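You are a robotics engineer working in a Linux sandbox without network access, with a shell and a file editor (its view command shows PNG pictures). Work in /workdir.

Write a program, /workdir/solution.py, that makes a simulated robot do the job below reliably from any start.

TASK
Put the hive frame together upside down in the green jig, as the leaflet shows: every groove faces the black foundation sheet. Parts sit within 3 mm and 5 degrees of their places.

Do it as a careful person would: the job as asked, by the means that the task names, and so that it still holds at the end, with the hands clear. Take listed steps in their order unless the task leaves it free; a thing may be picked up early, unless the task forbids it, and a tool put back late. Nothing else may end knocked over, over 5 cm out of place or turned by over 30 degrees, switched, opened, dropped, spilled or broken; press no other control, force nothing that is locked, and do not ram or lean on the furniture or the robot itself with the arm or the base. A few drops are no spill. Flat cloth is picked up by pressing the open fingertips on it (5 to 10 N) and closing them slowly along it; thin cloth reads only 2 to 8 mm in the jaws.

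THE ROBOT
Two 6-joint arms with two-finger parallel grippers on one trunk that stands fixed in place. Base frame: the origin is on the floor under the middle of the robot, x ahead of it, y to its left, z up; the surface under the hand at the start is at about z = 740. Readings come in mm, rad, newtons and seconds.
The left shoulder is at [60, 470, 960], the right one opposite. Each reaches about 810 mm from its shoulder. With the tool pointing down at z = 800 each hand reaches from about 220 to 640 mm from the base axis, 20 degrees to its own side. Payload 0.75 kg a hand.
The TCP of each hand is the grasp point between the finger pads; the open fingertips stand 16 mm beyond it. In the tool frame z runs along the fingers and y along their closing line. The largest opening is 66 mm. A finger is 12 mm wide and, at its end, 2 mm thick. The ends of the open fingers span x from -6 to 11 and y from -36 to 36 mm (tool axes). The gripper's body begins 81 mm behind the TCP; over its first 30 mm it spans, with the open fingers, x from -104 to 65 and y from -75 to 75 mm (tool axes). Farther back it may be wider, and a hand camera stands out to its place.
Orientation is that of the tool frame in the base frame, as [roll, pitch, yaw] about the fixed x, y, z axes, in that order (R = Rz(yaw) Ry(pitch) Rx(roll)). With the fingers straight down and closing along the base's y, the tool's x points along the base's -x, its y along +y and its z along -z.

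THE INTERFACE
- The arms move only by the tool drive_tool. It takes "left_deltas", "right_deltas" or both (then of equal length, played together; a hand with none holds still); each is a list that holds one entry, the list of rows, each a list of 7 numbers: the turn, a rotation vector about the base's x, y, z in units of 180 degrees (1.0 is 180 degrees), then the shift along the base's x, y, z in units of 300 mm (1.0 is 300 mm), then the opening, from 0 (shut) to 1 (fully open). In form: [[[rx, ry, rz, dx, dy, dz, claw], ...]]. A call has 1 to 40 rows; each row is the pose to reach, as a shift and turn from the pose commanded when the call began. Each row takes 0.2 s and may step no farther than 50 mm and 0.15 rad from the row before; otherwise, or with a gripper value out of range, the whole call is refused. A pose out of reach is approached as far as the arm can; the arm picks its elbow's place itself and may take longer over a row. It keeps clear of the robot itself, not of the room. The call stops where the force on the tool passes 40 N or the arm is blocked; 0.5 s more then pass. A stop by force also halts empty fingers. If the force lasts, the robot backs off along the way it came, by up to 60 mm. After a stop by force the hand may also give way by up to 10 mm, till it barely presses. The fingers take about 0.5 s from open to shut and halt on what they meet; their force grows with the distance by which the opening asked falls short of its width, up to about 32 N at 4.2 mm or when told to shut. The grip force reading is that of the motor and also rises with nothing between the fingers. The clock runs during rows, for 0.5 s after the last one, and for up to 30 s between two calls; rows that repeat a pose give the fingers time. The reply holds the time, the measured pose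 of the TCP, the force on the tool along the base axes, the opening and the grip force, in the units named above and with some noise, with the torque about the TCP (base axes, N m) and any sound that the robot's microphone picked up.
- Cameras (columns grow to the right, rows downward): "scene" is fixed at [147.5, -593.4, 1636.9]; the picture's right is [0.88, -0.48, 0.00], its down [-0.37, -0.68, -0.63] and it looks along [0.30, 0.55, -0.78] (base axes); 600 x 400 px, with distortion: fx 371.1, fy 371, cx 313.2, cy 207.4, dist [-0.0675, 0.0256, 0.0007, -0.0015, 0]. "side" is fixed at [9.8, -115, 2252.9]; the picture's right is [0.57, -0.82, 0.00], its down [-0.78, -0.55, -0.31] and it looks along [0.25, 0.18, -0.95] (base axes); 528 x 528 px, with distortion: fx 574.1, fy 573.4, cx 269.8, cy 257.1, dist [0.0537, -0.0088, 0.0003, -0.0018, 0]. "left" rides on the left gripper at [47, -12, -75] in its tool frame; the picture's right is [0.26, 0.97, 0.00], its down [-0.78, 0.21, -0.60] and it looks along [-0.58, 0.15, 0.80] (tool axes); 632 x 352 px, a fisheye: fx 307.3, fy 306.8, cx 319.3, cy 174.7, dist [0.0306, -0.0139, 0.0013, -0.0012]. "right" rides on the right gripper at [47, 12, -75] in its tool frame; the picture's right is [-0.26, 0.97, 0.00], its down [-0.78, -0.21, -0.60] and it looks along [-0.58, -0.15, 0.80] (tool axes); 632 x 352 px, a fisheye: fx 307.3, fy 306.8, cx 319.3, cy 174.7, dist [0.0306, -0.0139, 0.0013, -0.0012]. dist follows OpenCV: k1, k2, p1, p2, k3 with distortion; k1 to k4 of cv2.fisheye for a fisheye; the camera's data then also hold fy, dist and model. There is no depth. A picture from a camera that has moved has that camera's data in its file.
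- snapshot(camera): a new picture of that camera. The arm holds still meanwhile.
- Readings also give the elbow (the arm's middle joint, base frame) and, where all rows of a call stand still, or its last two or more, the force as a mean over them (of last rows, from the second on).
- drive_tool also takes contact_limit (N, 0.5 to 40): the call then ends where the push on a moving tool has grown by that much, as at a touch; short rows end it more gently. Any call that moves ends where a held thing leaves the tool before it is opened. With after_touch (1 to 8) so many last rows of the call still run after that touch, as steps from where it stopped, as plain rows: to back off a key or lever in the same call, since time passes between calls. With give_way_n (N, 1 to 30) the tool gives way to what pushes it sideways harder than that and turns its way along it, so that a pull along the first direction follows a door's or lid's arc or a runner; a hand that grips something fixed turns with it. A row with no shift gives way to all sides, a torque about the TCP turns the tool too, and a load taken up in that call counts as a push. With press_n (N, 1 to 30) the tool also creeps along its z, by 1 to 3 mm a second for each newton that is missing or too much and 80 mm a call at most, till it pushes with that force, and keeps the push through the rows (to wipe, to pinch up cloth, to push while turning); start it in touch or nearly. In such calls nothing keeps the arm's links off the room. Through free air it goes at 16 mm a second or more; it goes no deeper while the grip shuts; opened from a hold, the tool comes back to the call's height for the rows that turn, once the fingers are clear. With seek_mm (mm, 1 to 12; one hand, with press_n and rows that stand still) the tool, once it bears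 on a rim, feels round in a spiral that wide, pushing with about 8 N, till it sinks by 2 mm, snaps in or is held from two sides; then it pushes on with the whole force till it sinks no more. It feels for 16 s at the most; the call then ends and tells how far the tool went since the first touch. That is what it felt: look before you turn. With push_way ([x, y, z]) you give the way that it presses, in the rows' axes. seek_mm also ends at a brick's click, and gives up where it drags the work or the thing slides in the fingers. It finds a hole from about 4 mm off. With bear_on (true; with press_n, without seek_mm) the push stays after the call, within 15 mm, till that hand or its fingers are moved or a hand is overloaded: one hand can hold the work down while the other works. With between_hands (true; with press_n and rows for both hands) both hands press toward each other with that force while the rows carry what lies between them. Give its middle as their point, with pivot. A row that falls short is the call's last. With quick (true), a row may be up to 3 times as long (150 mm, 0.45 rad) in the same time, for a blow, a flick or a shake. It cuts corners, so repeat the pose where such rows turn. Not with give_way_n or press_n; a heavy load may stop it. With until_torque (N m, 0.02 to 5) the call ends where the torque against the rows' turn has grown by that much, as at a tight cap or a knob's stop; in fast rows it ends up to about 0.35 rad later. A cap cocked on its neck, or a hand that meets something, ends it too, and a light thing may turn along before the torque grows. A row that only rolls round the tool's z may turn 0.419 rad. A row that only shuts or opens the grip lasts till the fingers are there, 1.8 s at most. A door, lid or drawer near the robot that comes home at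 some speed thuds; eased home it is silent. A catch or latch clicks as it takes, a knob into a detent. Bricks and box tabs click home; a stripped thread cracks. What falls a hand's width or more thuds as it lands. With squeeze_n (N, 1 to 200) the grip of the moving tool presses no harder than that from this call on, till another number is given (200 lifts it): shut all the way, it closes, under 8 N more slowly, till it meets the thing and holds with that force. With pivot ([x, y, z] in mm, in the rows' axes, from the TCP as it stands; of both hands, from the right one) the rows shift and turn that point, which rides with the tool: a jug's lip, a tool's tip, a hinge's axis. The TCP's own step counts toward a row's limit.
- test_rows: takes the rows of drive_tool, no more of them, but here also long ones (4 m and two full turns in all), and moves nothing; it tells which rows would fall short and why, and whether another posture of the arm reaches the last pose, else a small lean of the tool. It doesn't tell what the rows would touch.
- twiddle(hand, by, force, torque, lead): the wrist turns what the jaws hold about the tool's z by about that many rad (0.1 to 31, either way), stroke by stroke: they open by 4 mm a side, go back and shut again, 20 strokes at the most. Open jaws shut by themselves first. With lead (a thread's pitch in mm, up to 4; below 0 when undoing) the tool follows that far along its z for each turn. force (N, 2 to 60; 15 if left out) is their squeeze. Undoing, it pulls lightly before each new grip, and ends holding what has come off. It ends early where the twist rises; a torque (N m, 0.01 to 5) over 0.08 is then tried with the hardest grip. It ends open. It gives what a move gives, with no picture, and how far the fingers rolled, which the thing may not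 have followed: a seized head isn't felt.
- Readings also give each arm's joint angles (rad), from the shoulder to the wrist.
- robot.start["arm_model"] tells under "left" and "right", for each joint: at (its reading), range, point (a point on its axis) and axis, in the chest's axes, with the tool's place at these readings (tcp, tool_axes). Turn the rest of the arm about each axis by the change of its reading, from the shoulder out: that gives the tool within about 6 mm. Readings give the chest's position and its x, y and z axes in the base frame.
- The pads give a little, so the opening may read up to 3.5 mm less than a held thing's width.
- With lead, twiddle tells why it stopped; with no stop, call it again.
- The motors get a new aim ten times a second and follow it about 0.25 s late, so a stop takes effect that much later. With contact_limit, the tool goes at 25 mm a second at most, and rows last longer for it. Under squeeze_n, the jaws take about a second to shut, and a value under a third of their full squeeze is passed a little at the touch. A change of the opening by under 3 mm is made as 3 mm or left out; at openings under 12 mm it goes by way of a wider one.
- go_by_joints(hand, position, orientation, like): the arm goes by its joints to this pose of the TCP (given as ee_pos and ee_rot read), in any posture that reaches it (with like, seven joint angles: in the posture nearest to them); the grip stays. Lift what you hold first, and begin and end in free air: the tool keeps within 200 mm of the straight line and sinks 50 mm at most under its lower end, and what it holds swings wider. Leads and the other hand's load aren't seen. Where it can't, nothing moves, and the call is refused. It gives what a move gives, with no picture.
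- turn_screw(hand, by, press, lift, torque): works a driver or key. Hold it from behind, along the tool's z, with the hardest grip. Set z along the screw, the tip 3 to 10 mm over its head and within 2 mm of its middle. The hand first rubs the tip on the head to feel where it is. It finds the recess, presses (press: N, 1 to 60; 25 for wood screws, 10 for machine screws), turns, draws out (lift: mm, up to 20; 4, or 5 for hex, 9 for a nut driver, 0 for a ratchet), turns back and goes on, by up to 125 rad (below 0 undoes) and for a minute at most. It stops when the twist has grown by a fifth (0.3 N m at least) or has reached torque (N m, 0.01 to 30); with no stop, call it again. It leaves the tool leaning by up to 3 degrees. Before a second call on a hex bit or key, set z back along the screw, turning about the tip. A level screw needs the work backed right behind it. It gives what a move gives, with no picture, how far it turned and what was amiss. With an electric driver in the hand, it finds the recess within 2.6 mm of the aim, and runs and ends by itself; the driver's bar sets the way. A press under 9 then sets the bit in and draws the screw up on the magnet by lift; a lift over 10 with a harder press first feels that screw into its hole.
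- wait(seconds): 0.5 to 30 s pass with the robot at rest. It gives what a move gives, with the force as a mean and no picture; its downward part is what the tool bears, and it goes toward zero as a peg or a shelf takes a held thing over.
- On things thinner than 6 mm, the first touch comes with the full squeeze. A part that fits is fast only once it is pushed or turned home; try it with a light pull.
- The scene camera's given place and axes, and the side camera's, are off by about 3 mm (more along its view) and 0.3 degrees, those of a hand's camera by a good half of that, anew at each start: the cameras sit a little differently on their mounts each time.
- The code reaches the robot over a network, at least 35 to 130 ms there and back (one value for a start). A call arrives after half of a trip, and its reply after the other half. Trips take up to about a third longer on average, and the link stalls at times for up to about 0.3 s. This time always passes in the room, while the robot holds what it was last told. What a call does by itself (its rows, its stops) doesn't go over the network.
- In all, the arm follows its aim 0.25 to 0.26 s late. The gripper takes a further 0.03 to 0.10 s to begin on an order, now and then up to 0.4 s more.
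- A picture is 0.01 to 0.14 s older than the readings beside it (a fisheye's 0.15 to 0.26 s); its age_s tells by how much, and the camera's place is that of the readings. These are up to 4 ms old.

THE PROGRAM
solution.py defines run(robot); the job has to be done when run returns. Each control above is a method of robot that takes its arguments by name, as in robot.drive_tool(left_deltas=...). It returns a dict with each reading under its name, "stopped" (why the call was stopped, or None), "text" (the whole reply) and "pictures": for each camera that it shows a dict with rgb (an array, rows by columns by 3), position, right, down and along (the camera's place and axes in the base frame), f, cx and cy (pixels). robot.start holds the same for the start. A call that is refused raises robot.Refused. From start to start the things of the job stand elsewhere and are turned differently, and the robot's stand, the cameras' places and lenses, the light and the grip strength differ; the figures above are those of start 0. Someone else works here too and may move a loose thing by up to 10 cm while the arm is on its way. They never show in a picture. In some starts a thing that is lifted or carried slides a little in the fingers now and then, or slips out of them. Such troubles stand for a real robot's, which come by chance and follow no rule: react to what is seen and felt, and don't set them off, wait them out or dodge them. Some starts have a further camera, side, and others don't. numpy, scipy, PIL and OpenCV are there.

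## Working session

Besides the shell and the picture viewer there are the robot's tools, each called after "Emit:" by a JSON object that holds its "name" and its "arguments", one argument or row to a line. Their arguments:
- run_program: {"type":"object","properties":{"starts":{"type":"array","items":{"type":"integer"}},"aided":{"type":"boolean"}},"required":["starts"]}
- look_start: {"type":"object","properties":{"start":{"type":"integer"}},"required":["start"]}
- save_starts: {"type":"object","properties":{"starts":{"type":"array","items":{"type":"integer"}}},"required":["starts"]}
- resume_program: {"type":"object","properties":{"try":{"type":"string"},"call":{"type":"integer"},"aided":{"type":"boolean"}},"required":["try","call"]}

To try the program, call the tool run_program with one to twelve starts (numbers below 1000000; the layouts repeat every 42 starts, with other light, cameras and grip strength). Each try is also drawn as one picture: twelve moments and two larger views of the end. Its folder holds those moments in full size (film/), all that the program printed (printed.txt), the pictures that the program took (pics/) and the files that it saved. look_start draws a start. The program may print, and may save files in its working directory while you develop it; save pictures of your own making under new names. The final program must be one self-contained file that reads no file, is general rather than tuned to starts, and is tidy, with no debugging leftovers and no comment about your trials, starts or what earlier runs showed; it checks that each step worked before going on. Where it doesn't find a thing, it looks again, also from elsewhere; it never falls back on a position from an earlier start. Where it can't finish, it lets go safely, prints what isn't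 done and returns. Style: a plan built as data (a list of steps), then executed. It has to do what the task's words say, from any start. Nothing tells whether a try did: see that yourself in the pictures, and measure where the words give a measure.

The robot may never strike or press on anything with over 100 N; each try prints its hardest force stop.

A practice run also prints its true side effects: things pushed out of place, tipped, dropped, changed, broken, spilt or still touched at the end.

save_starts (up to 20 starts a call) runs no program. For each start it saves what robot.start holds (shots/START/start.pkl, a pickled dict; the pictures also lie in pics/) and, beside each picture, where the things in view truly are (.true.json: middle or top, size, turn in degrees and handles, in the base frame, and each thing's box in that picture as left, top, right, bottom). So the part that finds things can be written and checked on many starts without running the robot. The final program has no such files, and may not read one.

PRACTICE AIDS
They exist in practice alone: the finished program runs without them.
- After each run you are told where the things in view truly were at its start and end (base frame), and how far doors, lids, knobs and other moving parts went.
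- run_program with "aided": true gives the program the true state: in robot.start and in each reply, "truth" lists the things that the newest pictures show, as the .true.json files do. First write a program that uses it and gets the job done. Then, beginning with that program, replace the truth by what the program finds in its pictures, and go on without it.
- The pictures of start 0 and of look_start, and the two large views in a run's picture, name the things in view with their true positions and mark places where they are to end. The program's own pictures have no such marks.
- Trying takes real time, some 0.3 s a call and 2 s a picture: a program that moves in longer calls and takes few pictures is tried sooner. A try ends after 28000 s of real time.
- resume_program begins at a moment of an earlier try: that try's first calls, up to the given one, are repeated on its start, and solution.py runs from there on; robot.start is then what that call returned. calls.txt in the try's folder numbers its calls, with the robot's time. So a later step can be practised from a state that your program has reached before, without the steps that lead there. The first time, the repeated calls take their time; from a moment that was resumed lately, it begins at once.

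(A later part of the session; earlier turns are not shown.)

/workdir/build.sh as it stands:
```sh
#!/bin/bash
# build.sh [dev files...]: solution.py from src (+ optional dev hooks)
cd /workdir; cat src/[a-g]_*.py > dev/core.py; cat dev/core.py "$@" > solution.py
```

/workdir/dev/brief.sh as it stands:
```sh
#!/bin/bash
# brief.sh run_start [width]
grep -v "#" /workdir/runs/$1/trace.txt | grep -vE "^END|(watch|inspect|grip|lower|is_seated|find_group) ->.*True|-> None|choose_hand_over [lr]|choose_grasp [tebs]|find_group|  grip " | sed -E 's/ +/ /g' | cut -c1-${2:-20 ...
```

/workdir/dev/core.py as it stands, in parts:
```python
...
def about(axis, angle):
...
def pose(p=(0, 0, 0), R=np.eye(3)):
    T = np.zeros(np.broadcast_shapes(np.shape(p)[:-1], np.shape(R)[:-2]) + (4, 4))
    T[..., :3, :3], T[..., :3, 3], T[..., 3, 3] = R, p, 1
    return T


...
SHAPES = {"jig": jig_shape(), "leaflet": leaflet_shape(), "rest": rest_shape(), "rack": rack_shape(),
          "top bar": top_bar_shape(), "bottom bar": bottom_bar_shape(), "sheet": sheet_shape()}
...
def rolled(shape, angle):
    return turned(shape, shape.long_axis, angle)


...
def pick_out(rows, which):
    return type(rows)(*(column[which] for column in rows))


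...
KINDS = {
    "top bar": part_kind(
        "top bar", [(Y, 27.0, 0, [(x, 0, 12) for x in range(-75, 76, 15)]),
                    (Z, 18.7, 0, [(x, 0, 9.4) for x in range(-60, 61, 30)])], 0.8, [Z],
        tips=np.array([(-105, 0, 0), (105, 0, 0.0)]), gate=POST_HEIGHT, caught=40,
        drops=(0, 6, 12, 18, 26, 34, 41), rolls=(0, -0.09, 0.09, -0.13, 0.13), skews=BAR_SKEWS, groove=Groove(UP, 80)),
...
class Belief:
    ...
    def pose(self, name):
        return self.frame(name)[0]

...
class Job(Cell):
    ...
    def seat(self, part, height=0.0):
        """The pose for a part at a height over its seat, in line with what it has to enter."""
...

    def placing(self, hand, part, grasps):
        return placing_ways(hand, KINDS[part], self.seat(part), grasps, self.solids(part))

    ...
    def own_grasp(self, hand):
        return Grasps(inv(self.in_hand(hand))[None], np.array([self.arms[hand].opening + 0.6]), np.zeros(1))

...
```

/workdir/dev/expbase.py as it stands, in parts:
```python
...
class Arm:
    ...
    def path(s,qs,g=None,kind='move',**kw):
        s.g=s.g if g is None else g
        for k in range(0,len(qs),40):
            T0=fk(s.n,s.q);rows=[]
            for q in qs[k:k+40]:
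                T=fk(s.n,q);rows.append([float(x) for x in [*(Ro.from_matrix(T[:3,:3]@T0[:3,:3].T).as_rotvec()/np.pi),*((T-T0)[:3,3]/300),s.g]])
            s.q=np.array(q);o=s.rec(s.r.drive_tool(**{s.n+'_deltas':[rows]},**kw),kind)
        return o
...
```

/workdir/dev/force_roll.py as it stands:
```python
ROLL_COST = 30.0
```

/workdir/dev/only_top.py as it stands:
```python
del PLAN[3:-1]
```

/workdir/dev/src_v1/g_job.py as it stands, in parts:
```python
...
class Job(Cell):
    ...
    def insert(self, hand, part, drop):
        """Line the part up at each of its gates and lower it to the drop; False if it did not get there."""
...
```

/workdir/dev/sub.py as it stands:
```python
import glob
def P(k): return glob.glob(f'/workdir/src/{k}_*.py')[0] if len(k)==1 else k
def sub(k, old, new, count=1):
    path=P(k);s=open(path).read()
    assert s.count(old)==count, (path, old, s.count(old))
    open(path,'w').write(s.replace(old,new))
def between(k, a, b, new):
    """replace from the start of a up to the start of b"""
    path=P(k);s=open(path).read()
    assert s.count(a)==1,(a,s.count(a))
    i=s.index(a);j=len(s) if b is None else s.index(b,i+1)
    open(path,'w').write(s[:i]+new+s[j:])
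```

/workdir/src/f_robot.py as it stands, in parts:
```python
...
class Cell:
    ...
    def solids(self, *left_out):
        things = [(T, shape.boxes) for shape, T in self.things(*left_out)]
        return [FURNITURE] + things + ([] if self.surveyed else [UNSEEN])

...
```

```bash
cd /workdir; for n in 100 102 103 89 144 145 142 131; do echo == $n; dev/brief.sh 025_start$n 260 | sed -n '/put /,$p' | grep -E "put|lower|creep|seated|Trying"; done; python dev/servo.py 25_102 85 100 | sed -E 's/dc .*q-c/q-c/'
```

```text
== 100
[ 125.2 c58] put left top bar Way(c=2.45 s=1 roll=-0.13 drop=26)
[ 151.5 c69] lower left top bar Way(c=2.48 s=0 roll=-0.13 drop=26)
[ 167.3 c77] creep left True q3 0.80 turn [ 0. -0.1 0.3] (-1.2 0.4 16) (1.8 -0.8 13) (0.3 -0.9 9) (1.1 0.9 3) (-1.5 0.4 -2) (1.8 -0.2 2) (0.7 -0.5 1) (-0.6 0.4 -4)
[ 194.1 c92] creep left False q3 0.82 turn [-0.6 -0.8 0.6] (0.1 -1.1 32) (-0.0 0.0 27) (-0.8 0.2 18) (0.9 -0.9 16) (0.7 2.0 10) (0.9 0.8 7) (1.0 0.4 6) (1.3 0.2 5) (1.0 0.0 3) (1.1 0.0 3) (1.1 0.0 3) (0.9 -0.0 3) (1.0 0.3 3)
[ 222.2 c106] seated? top bar True [0.5 0.2 0.5] 1.0 deg
== 102
[ 144.6 c61] put left top bar Way(c=2.15 s=0 roll=-0.13 drop=18)
[ 167.8 c72] lower left top bar Way(c=2.13 s=0 roll=-0.13 drop=12)
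[ 177.7 c77] creep left True q3 0.76 turn [ 0.1 -0.1 0.1] (0.9 -0.6 19) (0.1 -0.0 16) (-0.4 0.9 9) (1.3 -1.1 6) (0.3 0.6 -1)
[ 219.8 c98] creep left True q3 0.77 turn [-0.2 -0.3 0.4] (0.9 -0.9 23) (1.4 -0.6 20) (1.6 -1.0 20) (1.6 -0.9 19) (1.4 -0.1 18) (1.3 0.4 16) (1.5 1.4 12) (1.4 0.8 9) (1.6 1.6 3) (1.0 2.0 2) (1.3 1.3 2) (1.2 1.7 -0) (1.2 1.5 -0) (1.0 0.3 1)
[ 237.0 c109] seated? top bar True [ 0.1 -0. 0.3] 0.8 deg
== 103
[ 81.9 c42] put right top bar Way(c=2.36 s=0 roll=-0.13 drop=18)
[ 120.8 c54] lower right top bar Way(c=1.91 s=0 roll=-0.13 drop=12)
[ 133.4 c61] creep right True q3 0.77 turn [-0. -0.1 -0.2] (-0.7 -0.0 13) (0.2 0.3 10) (2.3 1.2 10) (-0.2 -0.8 1) (0.0 -0.6 1) (1.9 0.6 3) (-0.9 -0.8 -5)
[ 158.1 c74] creep right False q3 0.79 turn [ 0.7 -0.8 -0.8] (1.2 0.9 46) (-1.1 -1.4 38) (1.2 0.5 35) (0.4 -0.8 27) (0.9 0.1 23) (1.3 0.3 20) (1.4 0.5 20) (1.3 0.4 19) (1.4 1.0 19) (1.7 0.8 18) (1.5 0.5 18)
[ 187.9 c88] creep right False q3 0.78 turn [ 0.1 -0.3 -0.7] (1.6 0.1 5) (1.6 -1.3 1) (1.5 -2.0 2) (1.6 -0.9 0) (1.4 -1.1 -0) (1.6 -0.6 -1) (1.5 -0.8 -1) (1.6 -0.9 -1) (1.4 -1.1 1) (1.4 -1.1 1)
[ 214.7 c102] seated? top bar True [0.1 0.1 0.6] 0.3 deg
== 89
[ 84.5 c42] put right top bar Way(c=2.38 s=1 roll=-0.13 drop=26)
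[ 113.8 c53] lower right top bar Way(c=2.33 s=0 roll=-0.13 drop=26)
[ 123.8 c58] creep right True q3 0.77 turn [-0.1 -0.1 -0.2] (1.7 -1.0 21) (0.7 1.3 17) (0.5 -0.0 13) (-0.9 -0.9 5) (-0.4 -0.6 1)
[ 141.7 c69] creep right True q3 0.79 turn [ 0.3 -0.4 -0.5] (0.1 -0.1 34) (-0.5 -0.3 28) (0.2 0.2 21) (0.5 0.8 16) (0.2 -0.5 12) (0.9 -2.2 6) (1.0 0.1 5) (1.3 0.6 1) (1.1 0.5 1)
[ 166.6 c81] seated? top bar True [0.2 0.1 0.3] 0.8 deg
== 144
[ 162.2 c63] put left top bar Way(c=2.03 s=0 roll=-0.13 drop=12)
[ 193.1 c75] lower left top bar Way(c=2.11 s=0 roll=-0.09 drop=12)
[ 204.4 c80] creep left True q3 0.70 turn [-0.1 -0.1 -0.2] (1.0 0.7 24) (-0.7 -1.2 19) (1.1 -1.2 17) (-0.9 1.0 7) (-0.1 -0.5 -3)
[ 223.6 c91] creep left True q3 0.71 turn [ 0. -0.1 -0.1] (-0.3 0.0 41) (-0.3 0.0 36) (1.0 -2.0 35) (0.3 1.9 27) (0.1 3.4 20) (1.1 -2.8 17) (0.6 2.5 8) (0.7 -2.1 6) (0.4 0.6 -1)
[ 249.0 c103] seated? top bar True [-0.2 0.5 0.5] 0.6 deg
== 145
[ 95.2 c43] put right top bar Way(c=1.95 s=0 roll=-0.13 drop=12)
[ 142.8 c56] lower right top bar Way(c=2.06 s=0 roll=-0.13 drop=12)
[ 156.1 c63] creep right True q3 0.73 turn [ 0.1 -0.2 0.1] (0.5 -0.4 22) (2.1 0.5 20) (-1.7 -1.0 9) (1.0 1.2 7) (-1.0 -1.1 -4) (1.1 0.7 6) (-0.6 0.4 -1)
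[ 182.2 c77] creep right False q3 0.76 turn [ 0.7 -0.8 -0.4] (-0.2 0.1 47) (-0.2 1.3 44) (0.3 -0.2 38) (0.2 -0.8 32) (1.0 -0.8 27) (0.9 -0.1 22) (1.2 0.2 21) (1.5 0.8 20) (1.4 1.2 19) (1.2 0.9 19) (1.2 0.5 18) (1.1 0.0 17)
[ 199.2 c84] creep right True q3 0.75 turn [ 0.2 -0.5 -0.3] (1.4 1.8 6) (1.3 -0.6 1) (1.1 -0.8 0)
[ 228.6 c97] seated? top bar True [-0. 0.4 0.5] 0.6 deg
== 142
[ 155.0 c62] put left top bar Way(c=2.27 s=1 roll=-0.13 drop=26)
[ 194.9 c75] lower left top bar Way(c=2.14 s=0 roll=-0.13 drop=26)
[ 207.8 c82] creep left True q3 0.80 turn [ 0. -0.4 -0.3] (-0.2 0.7 13) (1.1 -0.9 13) (-0.2 0.4 6) (-0.1 0.3 1) (-0.3 -0.2 2) (0.3 -0.2 2) (0.1 0.0 1)
[ 249.8 c105] creep left True q3 0.81 turn [-0.1 -0.3 0.5] (1.6 -0.1 5) (1.7 1.2 1) (1.6 1.3 -0) (1.7 2.1 -1) (1.6 2.2 -1) (1.6 -0.3 3) (1.5 2.1 -0) (1.7 2.4 -0) (1.6 0.4 1) (1.7 0.7 -1) (1.7 0.7 -2) (1.7 1.3 -1) (1.5 1.7 -1) (1.6 1.2 0)
[ 269.5 c116] seated? top bar True [-0.1 -0. 0.5] 0.8 deg
== 131
[ 72.9 c39] put right top bar Way(c=2.65 s=1 roll=-0.13 drop=26)
[ 100.5 c49] lower right top bar Way(c=2.52 s=0 roll=-0.13 drop=26)
[ 110.3 c54] creep right True q3 0.76 turn [ 0. 0.1 -0.1] (-0.5 -0.2 22) (1.4 0.6 20) (-0.9 -0.4 12) (2.4 0.2 7) (-1.4 -0.5 -3)
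[ 137.0 c69] creep right False q3 0.78 turn [ 0.3 -0.6 -0.4] (0.0 0.5 30) (0.7 0.9 27) (-0.2 -0.6 20) (0.1 -0.9 15) (0.9 0.0 10) (1.4 -0.1 7) (1.6 0.6 6) (1.6 0.4 5) (1.7 0.1 3) (1.7 -0.5 3) (1.4 -0.7 3) (1.4 -1.0 2) (1.5 -1.2 2)
[ 160.7 c81] seated? top bar True [-0.2 -0. 0.5] 0.5 deg
85 l 8 q-c [-2.6  6.3 12.4 -4.4 -1.9  2.3] dp [ 0.2 -1.4 -3.9] F [-9.  6.  4.]
86 l 8 q-c [-1.5  6.5  1.5  3.2  0.2 -3.8] dp [ 0.5  0.5 -2.7] F [-13.   8.   7.]
87 l 8 q-c [-5.5  8.5 -6.2  7.7  4.1 -1.2] dp [ 0.2 -0.4 -0.7] F [ 9. -4.  7.]
88 l 9 q-c [-5.5 14.9 -4.8 10.9  0.  -2.6] dp [-0.1  0.2 -0.3] F [10. -5.  4.]
89 l 9 q-c [-5.6 18.1 -8.   6.9 -2.6 -2.9] dp [-0.2  0.8 -1.7] F [16. -8.  1.]
90 l 9 q-c [-6.5 12.8 -5.3  7.7 -4.4 -0. ] dp [-0.1  0.5 -1.9] F [12. -7.  2.]
91 l 9 q-c [ -8.2   8.8   4.9  12.9 -12.8 -11. ] dp [ 0.2  1.1 -3.5] F [15. -7.  3.]
92 l 9 q-c [-8.  13.6  0.2  0.8  2.4  3.9] dp [ 0.  -0.8 -3. ] F [-13.   8.   4.]
93 l 9 q-c [-9.1 16.2 -3.7  2.4 -2.7 -2.5] dp [ 0.2  0.9 -5.9] F [12. -6.  1.]
94 l 8 q-c [-8.9  7.9  2.5 -4.  -1.7  0.4] dp [-0.5  0.3 -1. ] F [ 5. -2.  4.]
95 l 7 q-c [-8.5  8.9  8.4 -9.8 -0.6  6.3] dp [ 0.2 -0.8 -0.3] F [-1.  3.  4.]
96 l 7 q-c [ -9.    8.9   8.5  -3.6 -10.3  -2.1] dp [-0.1  0.5 -2.2] F [-9.  6.  4.]
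97 l 6 q-c [-9.3 10.3 15.5 -2.1 -4.8 -0.8] dp [ 0.1 -0.3  0.2] F [-12.   7.   3.]
98 l 6 q-c [-8.2 14.6  6.  -6.2 -0.2  4.4] dp [-0.2 -1.2  0.7] F [0. 2. 2.]
100 r 18 q-c [ 1.9  9.7 -2.3 11.9  3.1 -4.5] dp [-123.8   86.5  -54.7] F [2. 4. 4.]
[ 0.3 -0.2  1.6 -0.   1.4 -0. ]
```

```bash
cd /workdir; grep -n "roll" src/e_plan.py src/g_job.py; grep -n "placing_ways" src/*.py
```

```text
src/e_plan.py:7:Way = namedtuple("Way", "cost symmetry roll drop")
src/e_plan.py:96:        stops = grasp_stops(T @ rolled(shape, skew) @ grasps.tool[some], rise)
src/e_plan.py:104:    for drop, roll, (k, symmetry) in itertools.product(kind.drops, kind.rolls, enumerate(kind.symmetries)):
src/e_plan.py:105:        least = DROP_COST * drop / kind.caught + ROLL_COST * roll ** 2
src/e_plan.py:107:        tools = lift(drop) @ seat @ pose(R=about(X, roll)) @ symmetry @ grasps.tool[some]
src/e_plan.py:110:        best[some[better], 0], best[some[better], 1:] = cost[better], (k, roll, drop)
src/g_job.py:250:            return self.belief.pose(part) @ rolled(SHAPES[part], skew) @ grasp.tool @ lift(-back)
src/g_job.py:319:        return self.seat(part, height) @ pose(R=about(X, way.roll)) @ inv(self.in_hand(hand))
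src/e_plan.py:101:def placing_ways(hand, kind, seat, grasps, solids):
src/g_job.py:204:        return placing_ways(hand, KINDS[part], self.seat(part), grasps, self.solids(part))
src/g_job.py:368:        way = pick_out(placing_ways(hand, kind._replace(symmetries=[np.eye(4)]), self.seat(part), self.own_grasp(hand),
```

```bash
cd /workdir; python - <<'E'
import sys; sys.path.insert(0,'dev')
from sub import *
sub('e','''def placing_ways(hand, kind, seat, grasps, solids):
    """For each grasp, the cheapest way to seat the part."""
    best = np.full((len(grasps.cost), 4), np.inf)
    for drop, roll, (k, symmetry) in itertools.product(kind.drops, kind.rolls, enumerate(kind.symmetries)):''',
'''def placing_ways(hand, part, seat, grasps, symmetries, solids):
    """For each grasp, the cheapest way to seat the part."""
    kind, best = KINDS[part], np.full((len(grasps.cost), 4), np.inf)
    for drop, roll, (k, symmetry) in itertools.product(kind.drops, kind.rolls, enumerate(symmetries)):''')
sub('e','seat @ pose(R=about(X, roll)) @ symmetry','seat @ rolled(SHAPES[part], roll) @ symmetry')
sub('g','''    def placing(self, hand, part, grasps):
        return placing_ways(hand, KINDS[part], self.seat(part), grasps, self.solids(part))''',
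'''    def placing(self, hand, part, grasps, either_way_round=True):
        symmetries = KINDS[part].symmetries if either_way_round else [np.eye(4)]
        return placing_ways(hand, part, self.seat(part), grasps, symmetries, self.solids(part))''')
sub('g','self.seat(part, height) @ pose(R=about(X, way.roll)) @','self.seat(part, height) @ rolled(SHAPES[part], way.roll) @')
sub('g','''        way = pick_out(placing_ways(hand, kind._replace(symmetries=[np.eye(4)]), self.seat(part), self.own_grasp(hand),
                                    self.solids(part)), 0)''','''        way = pick_out(self.placing(hand, part, self.own_grasp(hand), either_way_round=False), 0)''')
E
./build.sh dev/hooks.py dev/only_top.py dev/force_roll.py; awk 'length>120{print FILENAME": "FNR": "length": "$0}' src/*.py
```

```text
(no output)
```

Emit:
{"name": "run_program", "arguments": {
  "starts": [100,102,103,89,144,145,142,131],
  "aided": true
}}

```text
start 100: the program ran to its end; ended at 226 s after 105 calls; force stops 0; side effects: none; picture: runs/026_start100/film.png
truly, at the start (base frame, mm): frame top bar middle [573.0, -282.0, 769.0], turned -122.0 degrees; frame end bar middle [504.0, 330.0, 829.0], turned -127.0 degrees; frame end bar middle [444.0, 249.0, 829.0], turned -127.0 degrees; foundation sheet middle [526.0, 251.0, 820.0], turned -127.0 degrees; frame bottom bar middle [624.0, -314.0, 765.0], turned -122.0 degrees; frame parts rack middle [498.0, 272.0, 761.0], turned -127.0 degrees; bar rest middle [599.0, -298.0, 750.0], turned -122.0 degrees
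truly, at the end (base frame, mm): frame top bar middle [590.0, 30.0, 764.0], turned -90.0 degrees; frame end bar middle [504.0, 330.0, 829.0], turned -127.0 degrees; frame end bar middle [444.0, 249.0, 829.0], turned -127.0 degrees; foundation sheet middle [526.0, 251.0, 820.0], turned -127.0 degrees; frame bottom bar middle [624.0, -314.0, 765.0], turned -122.0 degrees; frame parts rack middle [498.0, 272.0, 761.0], turned -127.0 degrees; bar rest middle [599.0, -298.0, 750.0], turned -122.0 degrees; queen cell cup middle [560.0, -545.0, 769.0], turned -90.0 degrees
[226 c105] The frame is together.

start 102: the program ran to its end; ended at 279 s after 120 calls; force stops 0; side effects: none; picture: runs/026_start102/film.png
truly, at the start (base frame, mm): frame top bar middle [475.0, -306.0, 769.0], turned -74.0 degrees; frame end bar middle [497.0, 412.0, 829.0], turned -94.0 degrees; frame end bar middle [490.0, 312.0, 829.0], turned -94.0 degrees; foundation sheet middle [558.0, 357.0, 820.0], turned -94.0 degrees; frame bottom bar middle [532.0, -290.0, 765.0], turned -74.0 degrees; bar rest middle [503.0, -298.0, 750.0], turned -74.0 degrees
truly, at the end (base frame, mm): frame top bar middle [590.0, 30.0, 764.0], turned 90.0 degrees; frame end bar middle [497.0, 412.0, 829.0], turned -94.0 degrees; frame end bar middle [490.0, 312.0, 829.0], turned -94.0 degrees; foundation sheet middle [558.0, 357.0, 820.0], turned -94.0 degrees; frame bottom bar middle [532.0, -290.0, 765.0], turned -74.0 degrees; frame parts rack middle [523.0, 360.0, 761.0], turned -94.0 degrees; bar rest middle [504.0, -298.0, 750.0], turned -74.0 degrees; queen cell cup middle [560.0, -545.0, 769.0], turned -90.0 degrees
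[279 c120] The frame is together.

start 103: the program ran to its end; ended at 244 s after 108 calls; force stops 0; side effects: none; picture: runs/026_start103/film.png
truly, at the start (base frame, mm): frame top bar middle [487.0, -372.0, 769.0], turned -59.0 degrees; frame end bar middle [495.0, 322.0, 829.0], turned -89.0 degrees; frame end bar middle [497.0, 222.0, 829.0], turned -89.0 degrees; foundation sheet middle [561.0, 273.0, 820.0], turned -89.0 degrees; frame bottom bar middle [539.0, -341.0, 765.0], turned -59.0 degrees; frame parts rack middle [526.0, 272.0, 761.0], turned -89.0 degrees; bar rest middle [513.0, -356.0, 750.0], turned -59.0 degrees; hive frame leaflet middle [799.0, -118.0, 873.0], turned -85.0 degrees
truly, at the end (base frame, mm): frame top bar middle [590.0, -20.0, 764.0], turned 90.0 degrees; frame end bar middle [495.0, 322.0, 829.0], turned -89.0 degrees; frame end bar middle [497.0, 222.0, 829.0], turned -89.0 degrees; foundation sheet middle [561.0, 273.0, 820.0], turned -89.0 degrees; frame bottom bar middle [539.0, -341.0, 765.0], turned -59.0 degrees; bar rest middle [513.0, -356.0, 750.0], turned -59.0 degrees; frame parts rack middle [526.0, 272.0, 761.0], turned -89.0 degrees
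[244 c108] The frame is together.

start 89: the program ran to its end; ended at 178 s after 84 calls; force stops 0; side effects: none; picture: runs/026_start89/film.png
truly, at the start (base frame, mm): frame top bar middle [443.0, -287.0, 769.0], turned -92.0 degrees; frame end bar middle [429.0, 266.0, 829.0], turned -60.0 degrees; frame end bar middle [478.0, 179.0, 829.0], turned -60.0 degrees; foundation sheet middle [510.0, 255.0, 820.0], turned -60.0 degrees; frame bottom bar middle [503.0, -288.0, 765.0], turned -92.0 degrees; bar rest middle [473.0, -287.0, 750.0], turned -92.0 degrees; frame parts rack middle [480.0, 238.0, 761.0], turned -60.0 degrees
truly, at the end (base frame, mm): frame top bar middle [590.0, -20.0, 764.0], turned -90.0 degrees; frame end bar middle [429.0, 266.0, 829.0], turned -60.0 degrees; frame end bar middle [478.0, 179.0, 829.0], turned -60.0 degrees; foundation sheet middle [510.0, 255.0, 820.0], turned -60.0 degrees; frame bottom bar middle [503.0, -288.0, 765.0], turned -92.0 degrees; bar rest middle [473.0, -287.0, 750.0], turned -92.0 degrees; frame parts rack middle [480.0, 238.0, 761.0], turned -60.0 degrees
[178 c84] The frame is together.

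start 144: the program ran to its end; ended at 261 s after 105 calls; force stops 0; side effects: none; picture: runs/026_start144/film.png
truly, at the start (base frame, mm): frame top bar middle [475.0, -306.0, 769.0], turned -74.0 degrees; frame end bar middle [497.0, 412.0, 829.0], turned -94.0 degrees; frame end bar middle [490.0, 312.0, 829.0], turned -94.0 degrees; foundation sheet middle [558.0, 357.0, 820.0], turned -94.0 degrees; frame bottom bar middle [532.0, -290.0, 765.0], turned -74.0 degrees; bar rest middle [503.0, -298.0, 750.0], turned -74.0 degrees
truly, at the end (base frame, mm): frame top bar middle [590.0, 30.0, 764.0], turned 90.0 degrees; frame end bar middle [497.0, 412.0, 829.0], turned -94.0 degrees; frame end bar middle [490.0, 312.0, 829.0], turned -94.0 degrees; foundation sheet middle [558.0, 357.0, 820.0], turned -94.0 degrees; frame bottom bar middle [532.0, -290.0, 765.0], turned -74.0 degrees; frame parts rack middle [523.0, 360.0, 761.0], turned -94.0 degrees; bar rest middle [503.0, -298.0, 750.0], turned -74.0 degrees; queen cell cup middle [560.0, -545.0, 769.0], turned -90.0 degrees
[260 c105] The frame is together.

start 145: the program ran to its end; ended at 242 s after 96 calls; force stops 0; side effects: none; picture: runs/026_start145/film.png
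truly, at the start (base frame, mm): frame top bar middle [487.0, -372.0, 769.0], turned -59.0 degrees; frame end bar middle [495.0, 322.0, 829.0], turned -89.0 degrees; frame end bar middle [497.0, 222.0, 829.0], turned -89.0 degrees; foundation sheet middle [561.0, 273.0, 820.0], turned -89.0 degrees; frame bottom bar middle [539.0, -341.0, 765.0], turned -59.0 degrees; frame parts rack middle [526.0, 272.0, 761.0], turned -89.0 degrees
truly, at the end (base frame, mm): frame top bar middle [590.0, -20.0, 764.0], turned 90.0 degrees; frame end bar middle [495.0, 322.0, 829.0], turned -89.0 degrees; frame end bar middle [497.0, 222.0, 829.0], turned -89.0 degrees; foundation sheet middle [561.0, 273.0, 820.0], turned -89.0 degrees; frame bottom bar middle [539.0, -341.0, 765.0], turned -59.0 degrees; bar rest middle [513.0, -356.0, 750.0], turned -59.0 degrees; frame parts rack middle [526.0, 272.0, 761.0], turned -89.0 degrees
[242 c96] The frame is together.

start 142: the program ran to its end; ended at 350 s after 136 calls; force stops 0; side effects: none; picture: runs/026_start142/film.png
truly, at the start (base frame, mm): frame top bar middle [573.0, -282.0, 769.0], turned -122.0 degrees; frame end bar middle [504.0, 330.0, 829.0], turned -127.0 degrees; frame end bar middle [444.0, 249.0, 829.0], turned -127.0 degrees; foundation sheet middle [526.0, 251.0, 820.0], turned -127.0 degrees; frame bottom bar middle [624.0, -314.0, 765.0], turned -122.0 degrees; bar rest middle [599.0, -298.0, 750.0], turned -122.0 degrees
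truly, at the end (base frame, mm): frame top bar middle [590.0, 30.0, 764.0], turned -90.0 degrees; frame end bar middle [504.0, 330.0, 829.0], turned -127.0 degrees; frame end bar middle [444.0, 249.0, 829.0], turned -127.0 degrees; foundation sheet middle [526.0, 251.0, 820.0], turned -127.0 degrees; frame bottom bar middle [624.0, -314.0, 765.0], turned -122.0 degrees; frame parts rack middle [498.0, 272.0, 761.0], turned -127.0 degrees; bar rest middle [599.0, -298.0, 750.0], turned -122.0 degrees; queen cell cup middle [560.0, -545.0, 769.0], turned -90.0 degrees
[94 c39] Trying to lay in the top bar: the top bar left the right hand.
[350 c136] The frame is together.

start 131: the program ran to its end; ended at 170 s after 83 calls; force stops 0; side effects: none; picture: runs/026_start131/film.png
truly, at the start (base frame, mm): frame top bar middle [443.0, -287.0, 769.0], turned -92.0 degrees; frame end bar middle [429.0, 266.0, 829.0], turned -60.0 degrees; frame end bar middle [478.0, 179.0, 829.0], turned -60.0 degrees; foundation sheet middle [510.0, 255.0, 820.0], turned -60.0 degrees; frame bottom bar middle [503.0, -288.0, 765.0], turned -92.0 degrees; frame parts rack middle [480.0, 238.0, 761.0], turned -60.0 degrees; bar rest middle [473.0, -287.0, 750.0], turned -92.0 degrees
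truly, at the end (base frame, mm): frame top bar middle [591.0, -20.0, 764.0], turned -90.0 degrees; frame end bar middle [429.0, 266.0, 829.0], turned -60.0 degrees; frame end bar middle [478.0, 179.0, 829.0], turned -60.0 degrees; foundation sheet middle [510.0, 255.0, 820.0], turned -60.0 degrees; frame bottom bar middle [503.0, -288.0, 765.0], turned -92.0 degrees; bar rest middle [473.0, -287.0, 750.0], turned -92.0 degrees; frame parts rack middle [480.0, 238.0, 761.0], turned -60.0 degrees
[170 c83] The frame is together.
```

```bash
cd /workdir; for n in 100 102 103 89 144 145 142 131; do echo == $n; dev/brief.sh 026_start$n 280 | sed -n '/put /,$p' | grep -E "put|lower|creep|seated|Trying"; done
```

```text
== 100
[ 125.8 c58] put left top bar Way(c=2.30 s=1 roll=-0.13 drop=18)
[ 155.0 c69] lower left top bar Way(c=2.25 s=0 roll=-0.13 drop=18)
[ 167.8 c76] creep left True q3 0.70 turn [ 0.1 -0.3 0.2] (-0.7 1.3 16) (1.0 -1.3 13) (0.4 -0.9 10) (0.5 0.5 4) (-1.5 1.0 -1) (1.9 -0.3 2) (1.4 -0.0 -0)
[ 190.6 c89] creep left True q3 0.70 turn [-0.3 0.4 0. ] (-1.1 -0.1 38) (0.2 -1.7 39) (-1.1 2.0 30) (-1.0 -4.1 26) (-1.0 2.0 16) (-1.1 0.7 14) (-0.7 -1.2 9) (-0.8 -3.0 6) (-0.8 -3.5 4) (-1.1 1.1 -4) (-0.8 0.0 -0)
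[ 215.2 c103] seated? top bar True [0. 0.2 0.3] 0.8 deg
== 102
[ 149.3 c62] put left top bar Way(c=2.20 s=0 roll=-0.13 drop=12)
[ 183.3 c74] lower left top bar Way(c=2.19 s=0 roll=-0.13 drop=12)
[ 193.9 c79] creep left True q3 0.78 turn [-0. -0.3 0.1] (-0.8 -0.5 17) (-0.1 0.1 15) (0.3 0.2 10) (2.1 -0.4 6) (-0.0 0.7 -1)
[ 244.0 c104] creep left True q3 0.80 turn [-0.4 -0.4 0.3] (0.2 -1.6 14) (0.2 -1.1 12) (0.1 -0.6 11) (0.2 -0.5 10) (0.4 -0.6 9) (0.2 -0.3 7) (0.3 0.1 6) (0.2 0.0 5) (0.2 0.2 5) (0.3 0.6 3) (0.3 0.9 2) (0.3 0.7 2) (0.0 0.8 2) (0.3 0.6 0)
[ 269.3 c118] seated? top bar True [ 0.2 -0. 0.9] 0.6 deg
== 103
[ 101.3 c46] put right top bar Way(c=2.14 s=0 roll=-0.13 drop=12)
[ 138.7 c58] lower right top bar Way(c=2.13 s=0 roll=-0.13 drop=12)
[ 148.7 c63] creep right True q3 0.73 turn [-0.2 -0.1 -0.1] (-0.0 -0.9 19) (1.1 0.0 17) (0.8 0.2 13) (0.1 -0.3 5) (-0.2 -0.4 0)
[ 205.5 c92] creep right True q3 0.74 turn [-0. 0.2 -0.2] (0.2 2.0 12) (-0.0 1.5 11) (-0.1 1.6 11) (0.1 1.4 10) (0.1 1.4 9) (0.1 1.2 8) (-0.0 1.3 7) (0.1 1.2 4) (0.1 0.9 4) (0.0 0.2 2) (-0.1 0.4 1) (-0.3 -0.8 1) (-0.2 -0.6 1) (-0.5 -1.2 1)
[ 232.3 c106] seated? top bar True [0.1 0.1 0.4] 0.4 deg
== 89
[ 75.5 c40] put right top bar Way(c=2.67 s=1 roll=-0.13 drop=34)
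[ 110.4 c51] lower right top bar Way(c=2.46 s=0 roll=-0.13 drop=26)
[ 120.2 c56] creep right True q3 0.75 turn [-0.2 0.2 0.1] (0.3 -0.6 19) (0.7 1.9 18) (0.4 -1.9 10) (-0.8 0.7 4) (-0.6 -0.4 -2)
[ 144.0 c70] creep right True q3 0.77 turn [ 0.5 -0.2 0. ] (-1.0 -0.3 29) (0.3 0.9 26) (-0.3 0.3 19) (-0.0 1.8 17) (-0.2 -0.7 8) (-0.1 0.3 5) (-0.1 0.8 5) (0.1 1.0 3) (0.2 1.8 1) (0.0 1.1 2) (0.0 0.7 2) (0.0 0.8 0)
[ 166.1 c82] seated? top bar True [ 0.2 -0. 0.4] 0.4 deg
== 144
[ 161.4 c62] put left top bar Way(c=2.05 s=0 roll=-0.13 drop=12)
[ 195.2 c74] lower left top bar Way(c=2.00 s=0 roll=-0.09 drop=12)
[ 204.2 c78] creep left True q3 0.71 turn [ 0.2 0.2 -0. ] (1.5 -0.1 22) (-2.1 0.8 12) (2.5 -0.7 10) (-1.4 0.3 -1)
[ 227.3 c91] creep left True q3 0.73 turn [-0.4 -0.4 0. ] (1.0 -1.2 46) (-0.9 0.3 38) (1.2 -1.6 38) (-0.8 1.2 28) (0.5 -0.1 26) (-0.1 2.4 15) (0.2 -2.4 13) (0.1 -0.9 8) (0.4 0.9 1) (0.4 -0.9 2) (0.3 0.0 -2)
[ 249.3 c103] seated? top bar True [0.4 0.5 0.3] 0.6 deg
== 145
[ 117.4 c46] put right top bar Way(c=2.24 s=0 roll=-0.13 drop=18)
[ 161.7 c58] lower right top bar Way(c=2.22 s=0 roll=-0.13 drop=12)
[ 172.8 c64] creep right True q3 0.70 turn [-0. 0.1 0. ] (1.6 0.2 25) (-0.4 -0.5 15) (-0.6 -0.3 11) (0.4 0.2 6) (0.1 0.3 3) (-0.9 -0.2 -1)
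[ 201.4 c80] creep right True q3 0.72 turn [ 0.2 -0.4 -0. ] (-1.2 -0.7 45) (2.6 1.2 43) (-1.1 -1.9 29) (0.1 1.9 27) (0.2 1.8 25) (-0.1 -0.2 19) (0.5 0.8 19) (0.3 1.2 16) (0.4 1.6 15) (0.2 0.8 11) (0.3 0.8 10) (0.2 -0.2 6) (0.1 -1.3 1) (0.5 -1.1 -1)
[ 230.1 c94] seated? top bar True [ 0.3 -0. 0.5] 0.7 deg
== 142
[ 254.7 c95] put left top bar Way(c=2.64 s=0 roll=-0.13 drop=34)
[ 285.1 c107] lower left top bar Way(c=2.74 s=0 roll=-0.13 drop=34)
[ 298.6 c114] creep left True q3 0.75 turn [-0.1 -0. -0.1] (1.0 -0.6 23) (-0.2 0.5 18) (-0.1 0.1 12) (-1.3 0.1 5) (-1.5 0.6 -1) (1.9 -1.4 4) (-1.0 0.4 -5)
[ 311.1 c122] creep left True q3 0.76 turn [-0. -0.2 0.3] (1.7 -0.3 20) (-0.4 -0.1 13) (0.6 -1.6 13) (0.2 1.8 7) (0.3 -0.9 1) (0.8 0.9 -2)
[ 337.2 c134] seated? top bar True [0.4 0.2 0. ] 0.4 deg
== 131
[ 82.1 c41] put right top bar Way(c=2.54 s=1 roll=-0.13 drop=26)
[ 105.6 c51] lower right top bar Way(c=2.42 s=0 roll=-0.13 drop=26)
[ 114.8 c56] creep right True q3 0.74 turn [-0. 0. -0.3] (-2.2 -1.8 18) (3.0 1.2 15) (-1.1 -0.6 5) (1.2 1.2 5) (0.1 -0.0 -1)
[ 137.5 c69] creep right True q3 0.77 turn [ 0.6 -0.3 -0.2] (-0.1 -0.0 32) (1.5 1.1 30) (-1.2 -0.2 22) (0.3 1.1 18) (-0.0 -0.4 13) (-0.2 1.4 8) (0.2 1.2 5) (0.1 1.1 5) (0.0 1.3 4) (0.1 0.9 2) (0.1 0.3 1)
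[ 160.1 c81] seated? top bar True [ 1. -0.2 0.4] 0.4 deg
```

```bash
cd /workdir; cat dev/fake.py; cat dev/drops.py dev/dropcfg.py
```

```text
"""Offline stand-in robot (kinematics + simple rendering), for bug hunting only."""
import sys, pickle, json, time, os
sys.path.insert(0,'/workdir/dev')
import numpy as np, cv2
import core as C
from core import *
class Refused(Exception): pass
def layout(n):
    th={}
    for cam in ('scene','side','left','right'):
        f=f'/workdir/shots/{n}/pics/000_{cam}.true.json'
        if os.path.exists(f):
            for t in json.load(open(f))['things']: th[t['name']]=t
    jx,jy,_=pickle.load(open('/workdir/dev/jigs.pkl','rb'))[n]
    P={}
    def grp(g,x,y,yaw):
        for name,l in GROUPS[g].items(): P[name]=pose((x,y,740),about(Z,np.radians(yaw)))@l
    grp('jig',540 if jx<565 else 590,jy,90)
    def via(g,t,dy): grp(g,*(np.array(t['centre'][:2])+(about(Z,np.radians(t['yaw']))@[0,-dy,0])[:2]),t['yaw'])
    if 'frame bottom bar' in th: via('rest',th['frame bottom bar'],30)
    else: grp('rest',520,-330,-90)
    via('rack',th['foundation sheet'],35)
    rng=np.random.default_rng(n)
    t=th.get('hive frame leaflet') or dict(centre=[P['jig'][0,3]+rng.uniform(165,250),jy+rng.uniform(-100,100)],yaw=rng.uniform(-95,-83));c=np.array(t['centre'][:2])+(about(Z,np.radians(t['yaw']))@[0,-96,0])[:2];grp('leaflet',*c,t['yaw'])
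    return P
COL=np.array([(50,130,50),(135,80,45),(215,195,150),(38,36,38),(235,230,225)],float)
class Fake:
    Refused=Refused
    def __init__(s,n,seed=0,render=True):
        s.rng=np.random.default_rng(seed+n);s.P=layout(n);s.t=0;s.npic=0;s.ncall=0
        st=pickle.load(open(f'/workdir/shots/{n}/start.pkl','rb'));s.data=st['pictures']
        s.q={h:inverse(h,tool_reading(st,h)) for h in HANDS};s.cmd={h:forward(h,s.q[h]) for h in HANDS}
        s.off={h:s.rng.normal(size=6)*[.015,.012,.015,.025,.025,.025] for h in HANDS}
        s.open={h:66. for h in HANDS};s.hold={};s.rays={}
        s.mount={h:inv(tool_reading(st,h))@camera_pose(s.data[h]) for h in HANDS}
        s.camerr={c:twist(s.rng.normal(size=6)*([.003]*3+[1.2]*3 if c in HANDS else [.004]*3+[3]*3)) for c in s.data}
        s.start=s.reply();s.start['pictures']={c:s.pic(c) for c in s.data};s.worst={}
    def tool(s,h): return forward(h,s.q[h]+s.off[h])
    def reply(s,text='',stopped=None):
        o=dict(t=s.t,text=text,stopped=stopped,pictures={})
        for h in HANDS:
            T=forward(h,s.q[h]);o[h+'_ee_pos']=np.round(T[:3,3],1).tolist();o[h+'_ee_rot']=np.round(Rotation.from_matrix(T[:3,:3]).as_euler('xyz'),3).tolist()
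            o[h+'_opening']=s.open[h];o[h+'_wrist_force']=[0,0,0];o[h+'_finger_force']=0;o[h+'_moment']=[0,0,0]
        return o
    def pic(s,c):
        d=dict(s.data[c]);L=Lens(d)
        if c in HANDS:
            R=forward(c,s.q[c])@s.mount[c];T=s.tool(c)@s.mount[c]@s.camerr[c]
            d.update(position=np.round(R[:3,3],1).tolist(),right=np.round(R[:3,0],3).tolist(),down=np.round(R[:3,1],3).tolist(),along=np.round(R[:3,2],3).tolist())
        else: T=camera_pose(d)@s.camerr[c]
        if c not in s.rays: s.rays[c]=L.rays(L.pixels(1).reshape(-1,2).astype(float))
        rays=s.rays[c];dep,col,nor,idx=cast([(SHAPES[n],inv(T)@p) for n,p in s.P.items()],rays)
        im=np.tile([105.,100,100],(len(rays),1));hit=col>=0
        sh=0.75+0.25*(nor@T[:3,:3].T@unit(np.array([-.5,.3,.8])));im[hit]=(COL[col]*sh[:,None])[hit]
        for k,(n,p) in enumerate(s.P.items()):
            if n in KINDS and KINDS[n].groove:
                m=idx==k;loc=apply(inv(p)@T,rays[m]*dep[m,None]);g=KINDS[n].groove;ac=np.cross(np.eye(3)[SHAPES[n].long_axis],g.facing)
                im[np.flatnonzero(m)[(np.abs(loc@ac)<2.9)&((loc-SHAPES[n].middle)@g.facing>-1)]]*=.75
        balls=moved(inv(T),np.vstack([moved(s.tool(h),finger_balls(s.open[h])) if h==c else arm_balls(h,s.q[h]+s.off[h],gripper_balls(s.open[h])) for h in HANDS]))
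        rf=rays.astype(np.float32)
        for b in balls:
            if b[2]<-b[3]: continue
            al=rf@b[:3].astype(np.float32);m=(al>0)&(al*al>b[:3]@b[:3]-b[3]**2)&(al-b[3]<dep);im[m]=30
        im=cv2.GaussianBlur(im.reshape(*L.size[::-1],3),(0,0),.7)+s.rng.normal(size=(*L.size[::-1],3))*2
        d['rgb']=np.clip(im,0,255).astype(np.uint8);return d
    def snapshot(s,camera):
        s.npic+=1;s.t+=.2;return dict(pictures={camera:s.pic(camera)},text='',stopped=None)
    def step(s,h,T):
        c=inverse(h,T);c=c+Arm.SAG*gravity_lever(h,c)*1.1+s.rng.normal(size=6)*[.0004,.0004,.0004,.001,.001,.001]
        s.q[h]=np.clip(s.q[h],c-Arm.PLAY*1.1,c+Arm.PLAY*1.1)
        if h in s.hold and len(s.hold)==1: n,L=s.hold[h];s.P[n]=s.tool(h)@L
        heldn=[v[0] for v in s.hold.values()]
        b=arm_balls(h,s.q[h]+s.off[h],gripper_balls(s.open[h]))
        for n,sol in [('furn',FURNITURE)]+[(n,(p,SHAPES[n].boxes)) for n,p in s.P.items()]:
            if n in heldn and s.open[h]<45 and h in s.hold or n==getattr(s,'justlet',None): continue
            g=gaps(b,[sol]).min()
            if g<0 and g<s.worst.get((h,n),0)-1: s.worst[h,n]=g;print(f'   !! {h} arm in {n} {g:.1f}')
        o=OTHER[h];g=ball_gaps(b,arm_balls(o,s.q[o]+s.off[o],gripper_balls(s.open[o]))).min()
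        if g<2: print(f'   !! arms touch {g:.1f}')
        if h in s.hold:
            n=s.hold[h][0];pts=apply(s.P[n],SHAPES[n].points[::3])
            for m,p in s.P.items():
                if m==n: continue
                loc=apply(inv(p),pts);loc=loc[box_distance(loc,np.array([SHAPES[m].low,SHAPES[m].high]))<0]
                if len(loc):
                    g=min((loc@pl[:,:3].T+pl[:,3]).max(1).min() for pl in SHAPES[m].planes)
                    if g<-.8 and g<s.worst.get((n,m),0)-.5: s.worst[n,m]=g;print(f'   !! {n} in {m} {g:.1f}')
    def jaws(s,h,w):
        if w<s.open[h] and h not in s.hold and w<1:
            s.open[h]=0
            for n in KINDS:
                L=inv(s.tool(h))@s.P[n];p=apply(L,SHAPES[n].grid(3));m=(np.abs(p[:,0]-2)<7)&(p[:,2]<16)&(p[:,2]>-20)&(np.abs(p[:,1])<33)
                if m.any():
                    k=np.abs(L[1,:3]).argmax();nr=L[:3,k]*np.sign(L[1,k]);c=p[m].mean(0)
                    print(f'   grip {h} {n}: off {c[1]:.1f} mm, tilt {np.degrees(np.arccos(nr[1])):.1f}')
                    L=pose(c*[1,0,1])@twist(np.r_[np.cross(nr,[0,1,0]),0,0,0])@pose(-c)@L
                    s.hold[h]=(n,L);s.open[h]=(28.4 if n in END_BARS and k==0 else (SHAPES[n].high-SHAPES[n].low)[k])-.6;break
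        elif h in s.hold:
            if w>s.open[h]:
                n,_=s.hold.pop(h);s.open[h]=w
                if not s.hold:
                    L=inv(s.P['jig'])@s.P[n];mid=apply(L,[SHAPES[n].middle])[0]
                    z={'top bar':0,'sheet':SHEET_Z,'bottom bar':NOTCH_Z}.get(n,0)+SHAPES[n].middle[2]
                    print(f'   let go {n} at',mid.round(1),'drop',round(mid[2]-z,1),'tilt',np.degrees(np.arccos(min(1,abs(L[2,2])))).round(1))
                    s.P[n]=lift(z-mid[2])@s.P[n]
        else: s.open[h]=w
    def drive_tool(s,left_deltas=None,right_deltas=None,**kw):
        s.ncall+=1
        for h,d in (('left',left_deltas),('right',right_deltas)):
            if d is None: continue
            rows=np.array(d[0]);assert 1<=len(rows)<=40;T0=s.cmd[h];prev=T0
            Ts=[pose(T0[:3,3]+r[3:6]*300,Rotation.from_rotvec(r[:3]*np.pi).as_matrix()@T0[:3,:3]) for r in rows]
            for T,r in zip(Ts,rows):
                x=untwist(inv(prev)@T);prev=T
                if norm(x[:3])>.15 or norm(x[3:])>50 or not 0<=r[6]<=1: raise Refused(f'step {x}')
            for T,r in zip(Ts,rows):
                s.jaws(h,r[6]*66);s.step(h,T);s.cmd[h]=T;s.t+=.2
        s.t+=.6;return s.reply()
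    def go_by_joints(s,hand,position,orientation,like=None):
        s.cmd[hand]=pose(position,Rotation.from_euler('xyz',orientation).as_matrix());s.step(hand,s.cmd[hand]);s.t+=1;return s.reply()
    def wait(s,seconds): s.t+=seconds;return s.reply()
if __name__=='__main__':
    exec(open('/workdir/dev/hooks.py').read(),C.__dict__)
    for n in map(int,sys.argv[1:]):
        print('=== start',n);r=Fake(n);t=time.time();C.FAKE=r;os.makedirs(f"/workdir/runs/099_start{n}",exist_ok=True);os.chdir(f"/workdir/runs/099_start{n}")
        C.run(r);print(f'start {n}: sim {r.t:.0f}s pics {r.npic} calls {r.ncall} cpu {time.time()-t:.0f}s')

# ===== development only: let parts fall on purpose, to practise the recovery =====
DROP_PARTS = DROP_PARTS if "DROP_PARTS" in globals() else {"top bar": 0.25, "end bar A": 0.7, "end bar B": 0.7, "sheet": 0.5, "bottom bar": 0.25}
_DR = {}
_order = Cell.order
def _order2(self, control, **k):
    if not _DR:
        g = np.random.default_rng(int(abs(sum(self.robot.start["left_ee_pos"]) * 1000)) + DROP_SEED)
        _DR.update(plan={p: int(g.choice([4, 5, 5, 6, 6, 7] + ([] if p == "sheet" else [11, 16, 22]))) for p, c in DROP_PARTS.items() if g.random() < c})
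        _say("DROP plan", _DR["plan"])
    if control == "drive_tool":
        key, = k; hand = key.split("_")[0]; part = self.held.get(hand)
        if part in _DR["plan"]:
            rows = k[key][0]; n = _DR["plan"][part]
            if n >= len(rows): _DR["plan"][part] -= len(rows)
            else:
                del _DR["plan"][part]
                w = (self.arms[hand].opening + 10) / 66
                head = rows[:n] + [rows[n][:6] + [w]] * 4 + [rows[n]] * 4
                r = _order(self, control, **{key: [head[-40:]]})
                print("DROPPED", part, hand, r[hand + "_ee_pos"], r[hand + "_opening"])
                if r[hand + "_opening"] < 0.9 or r["stopped"]: r["stopped"] = "dropped on purpose"
                elif n + 1 < len(rows):
                    a = np.array(rows[n]); R = Rotation.from_rotvec(a[:3] * np.pi).inv()
                    tail = [[*((Rotation.from_rotvec(np.array(b[:3]) * np.pi) * R).as_rotvec() / np.pi), *(np.array(b[3:6]) - a[3:6]), b[6]] for b in rows[n + 1:]]
                    r = _order(self, control, **{key: [np.array(tail).tolist()]})
                return r
    return _order(self, control, **k)
Cell.order = _order2
DROP_SEED = 1
```

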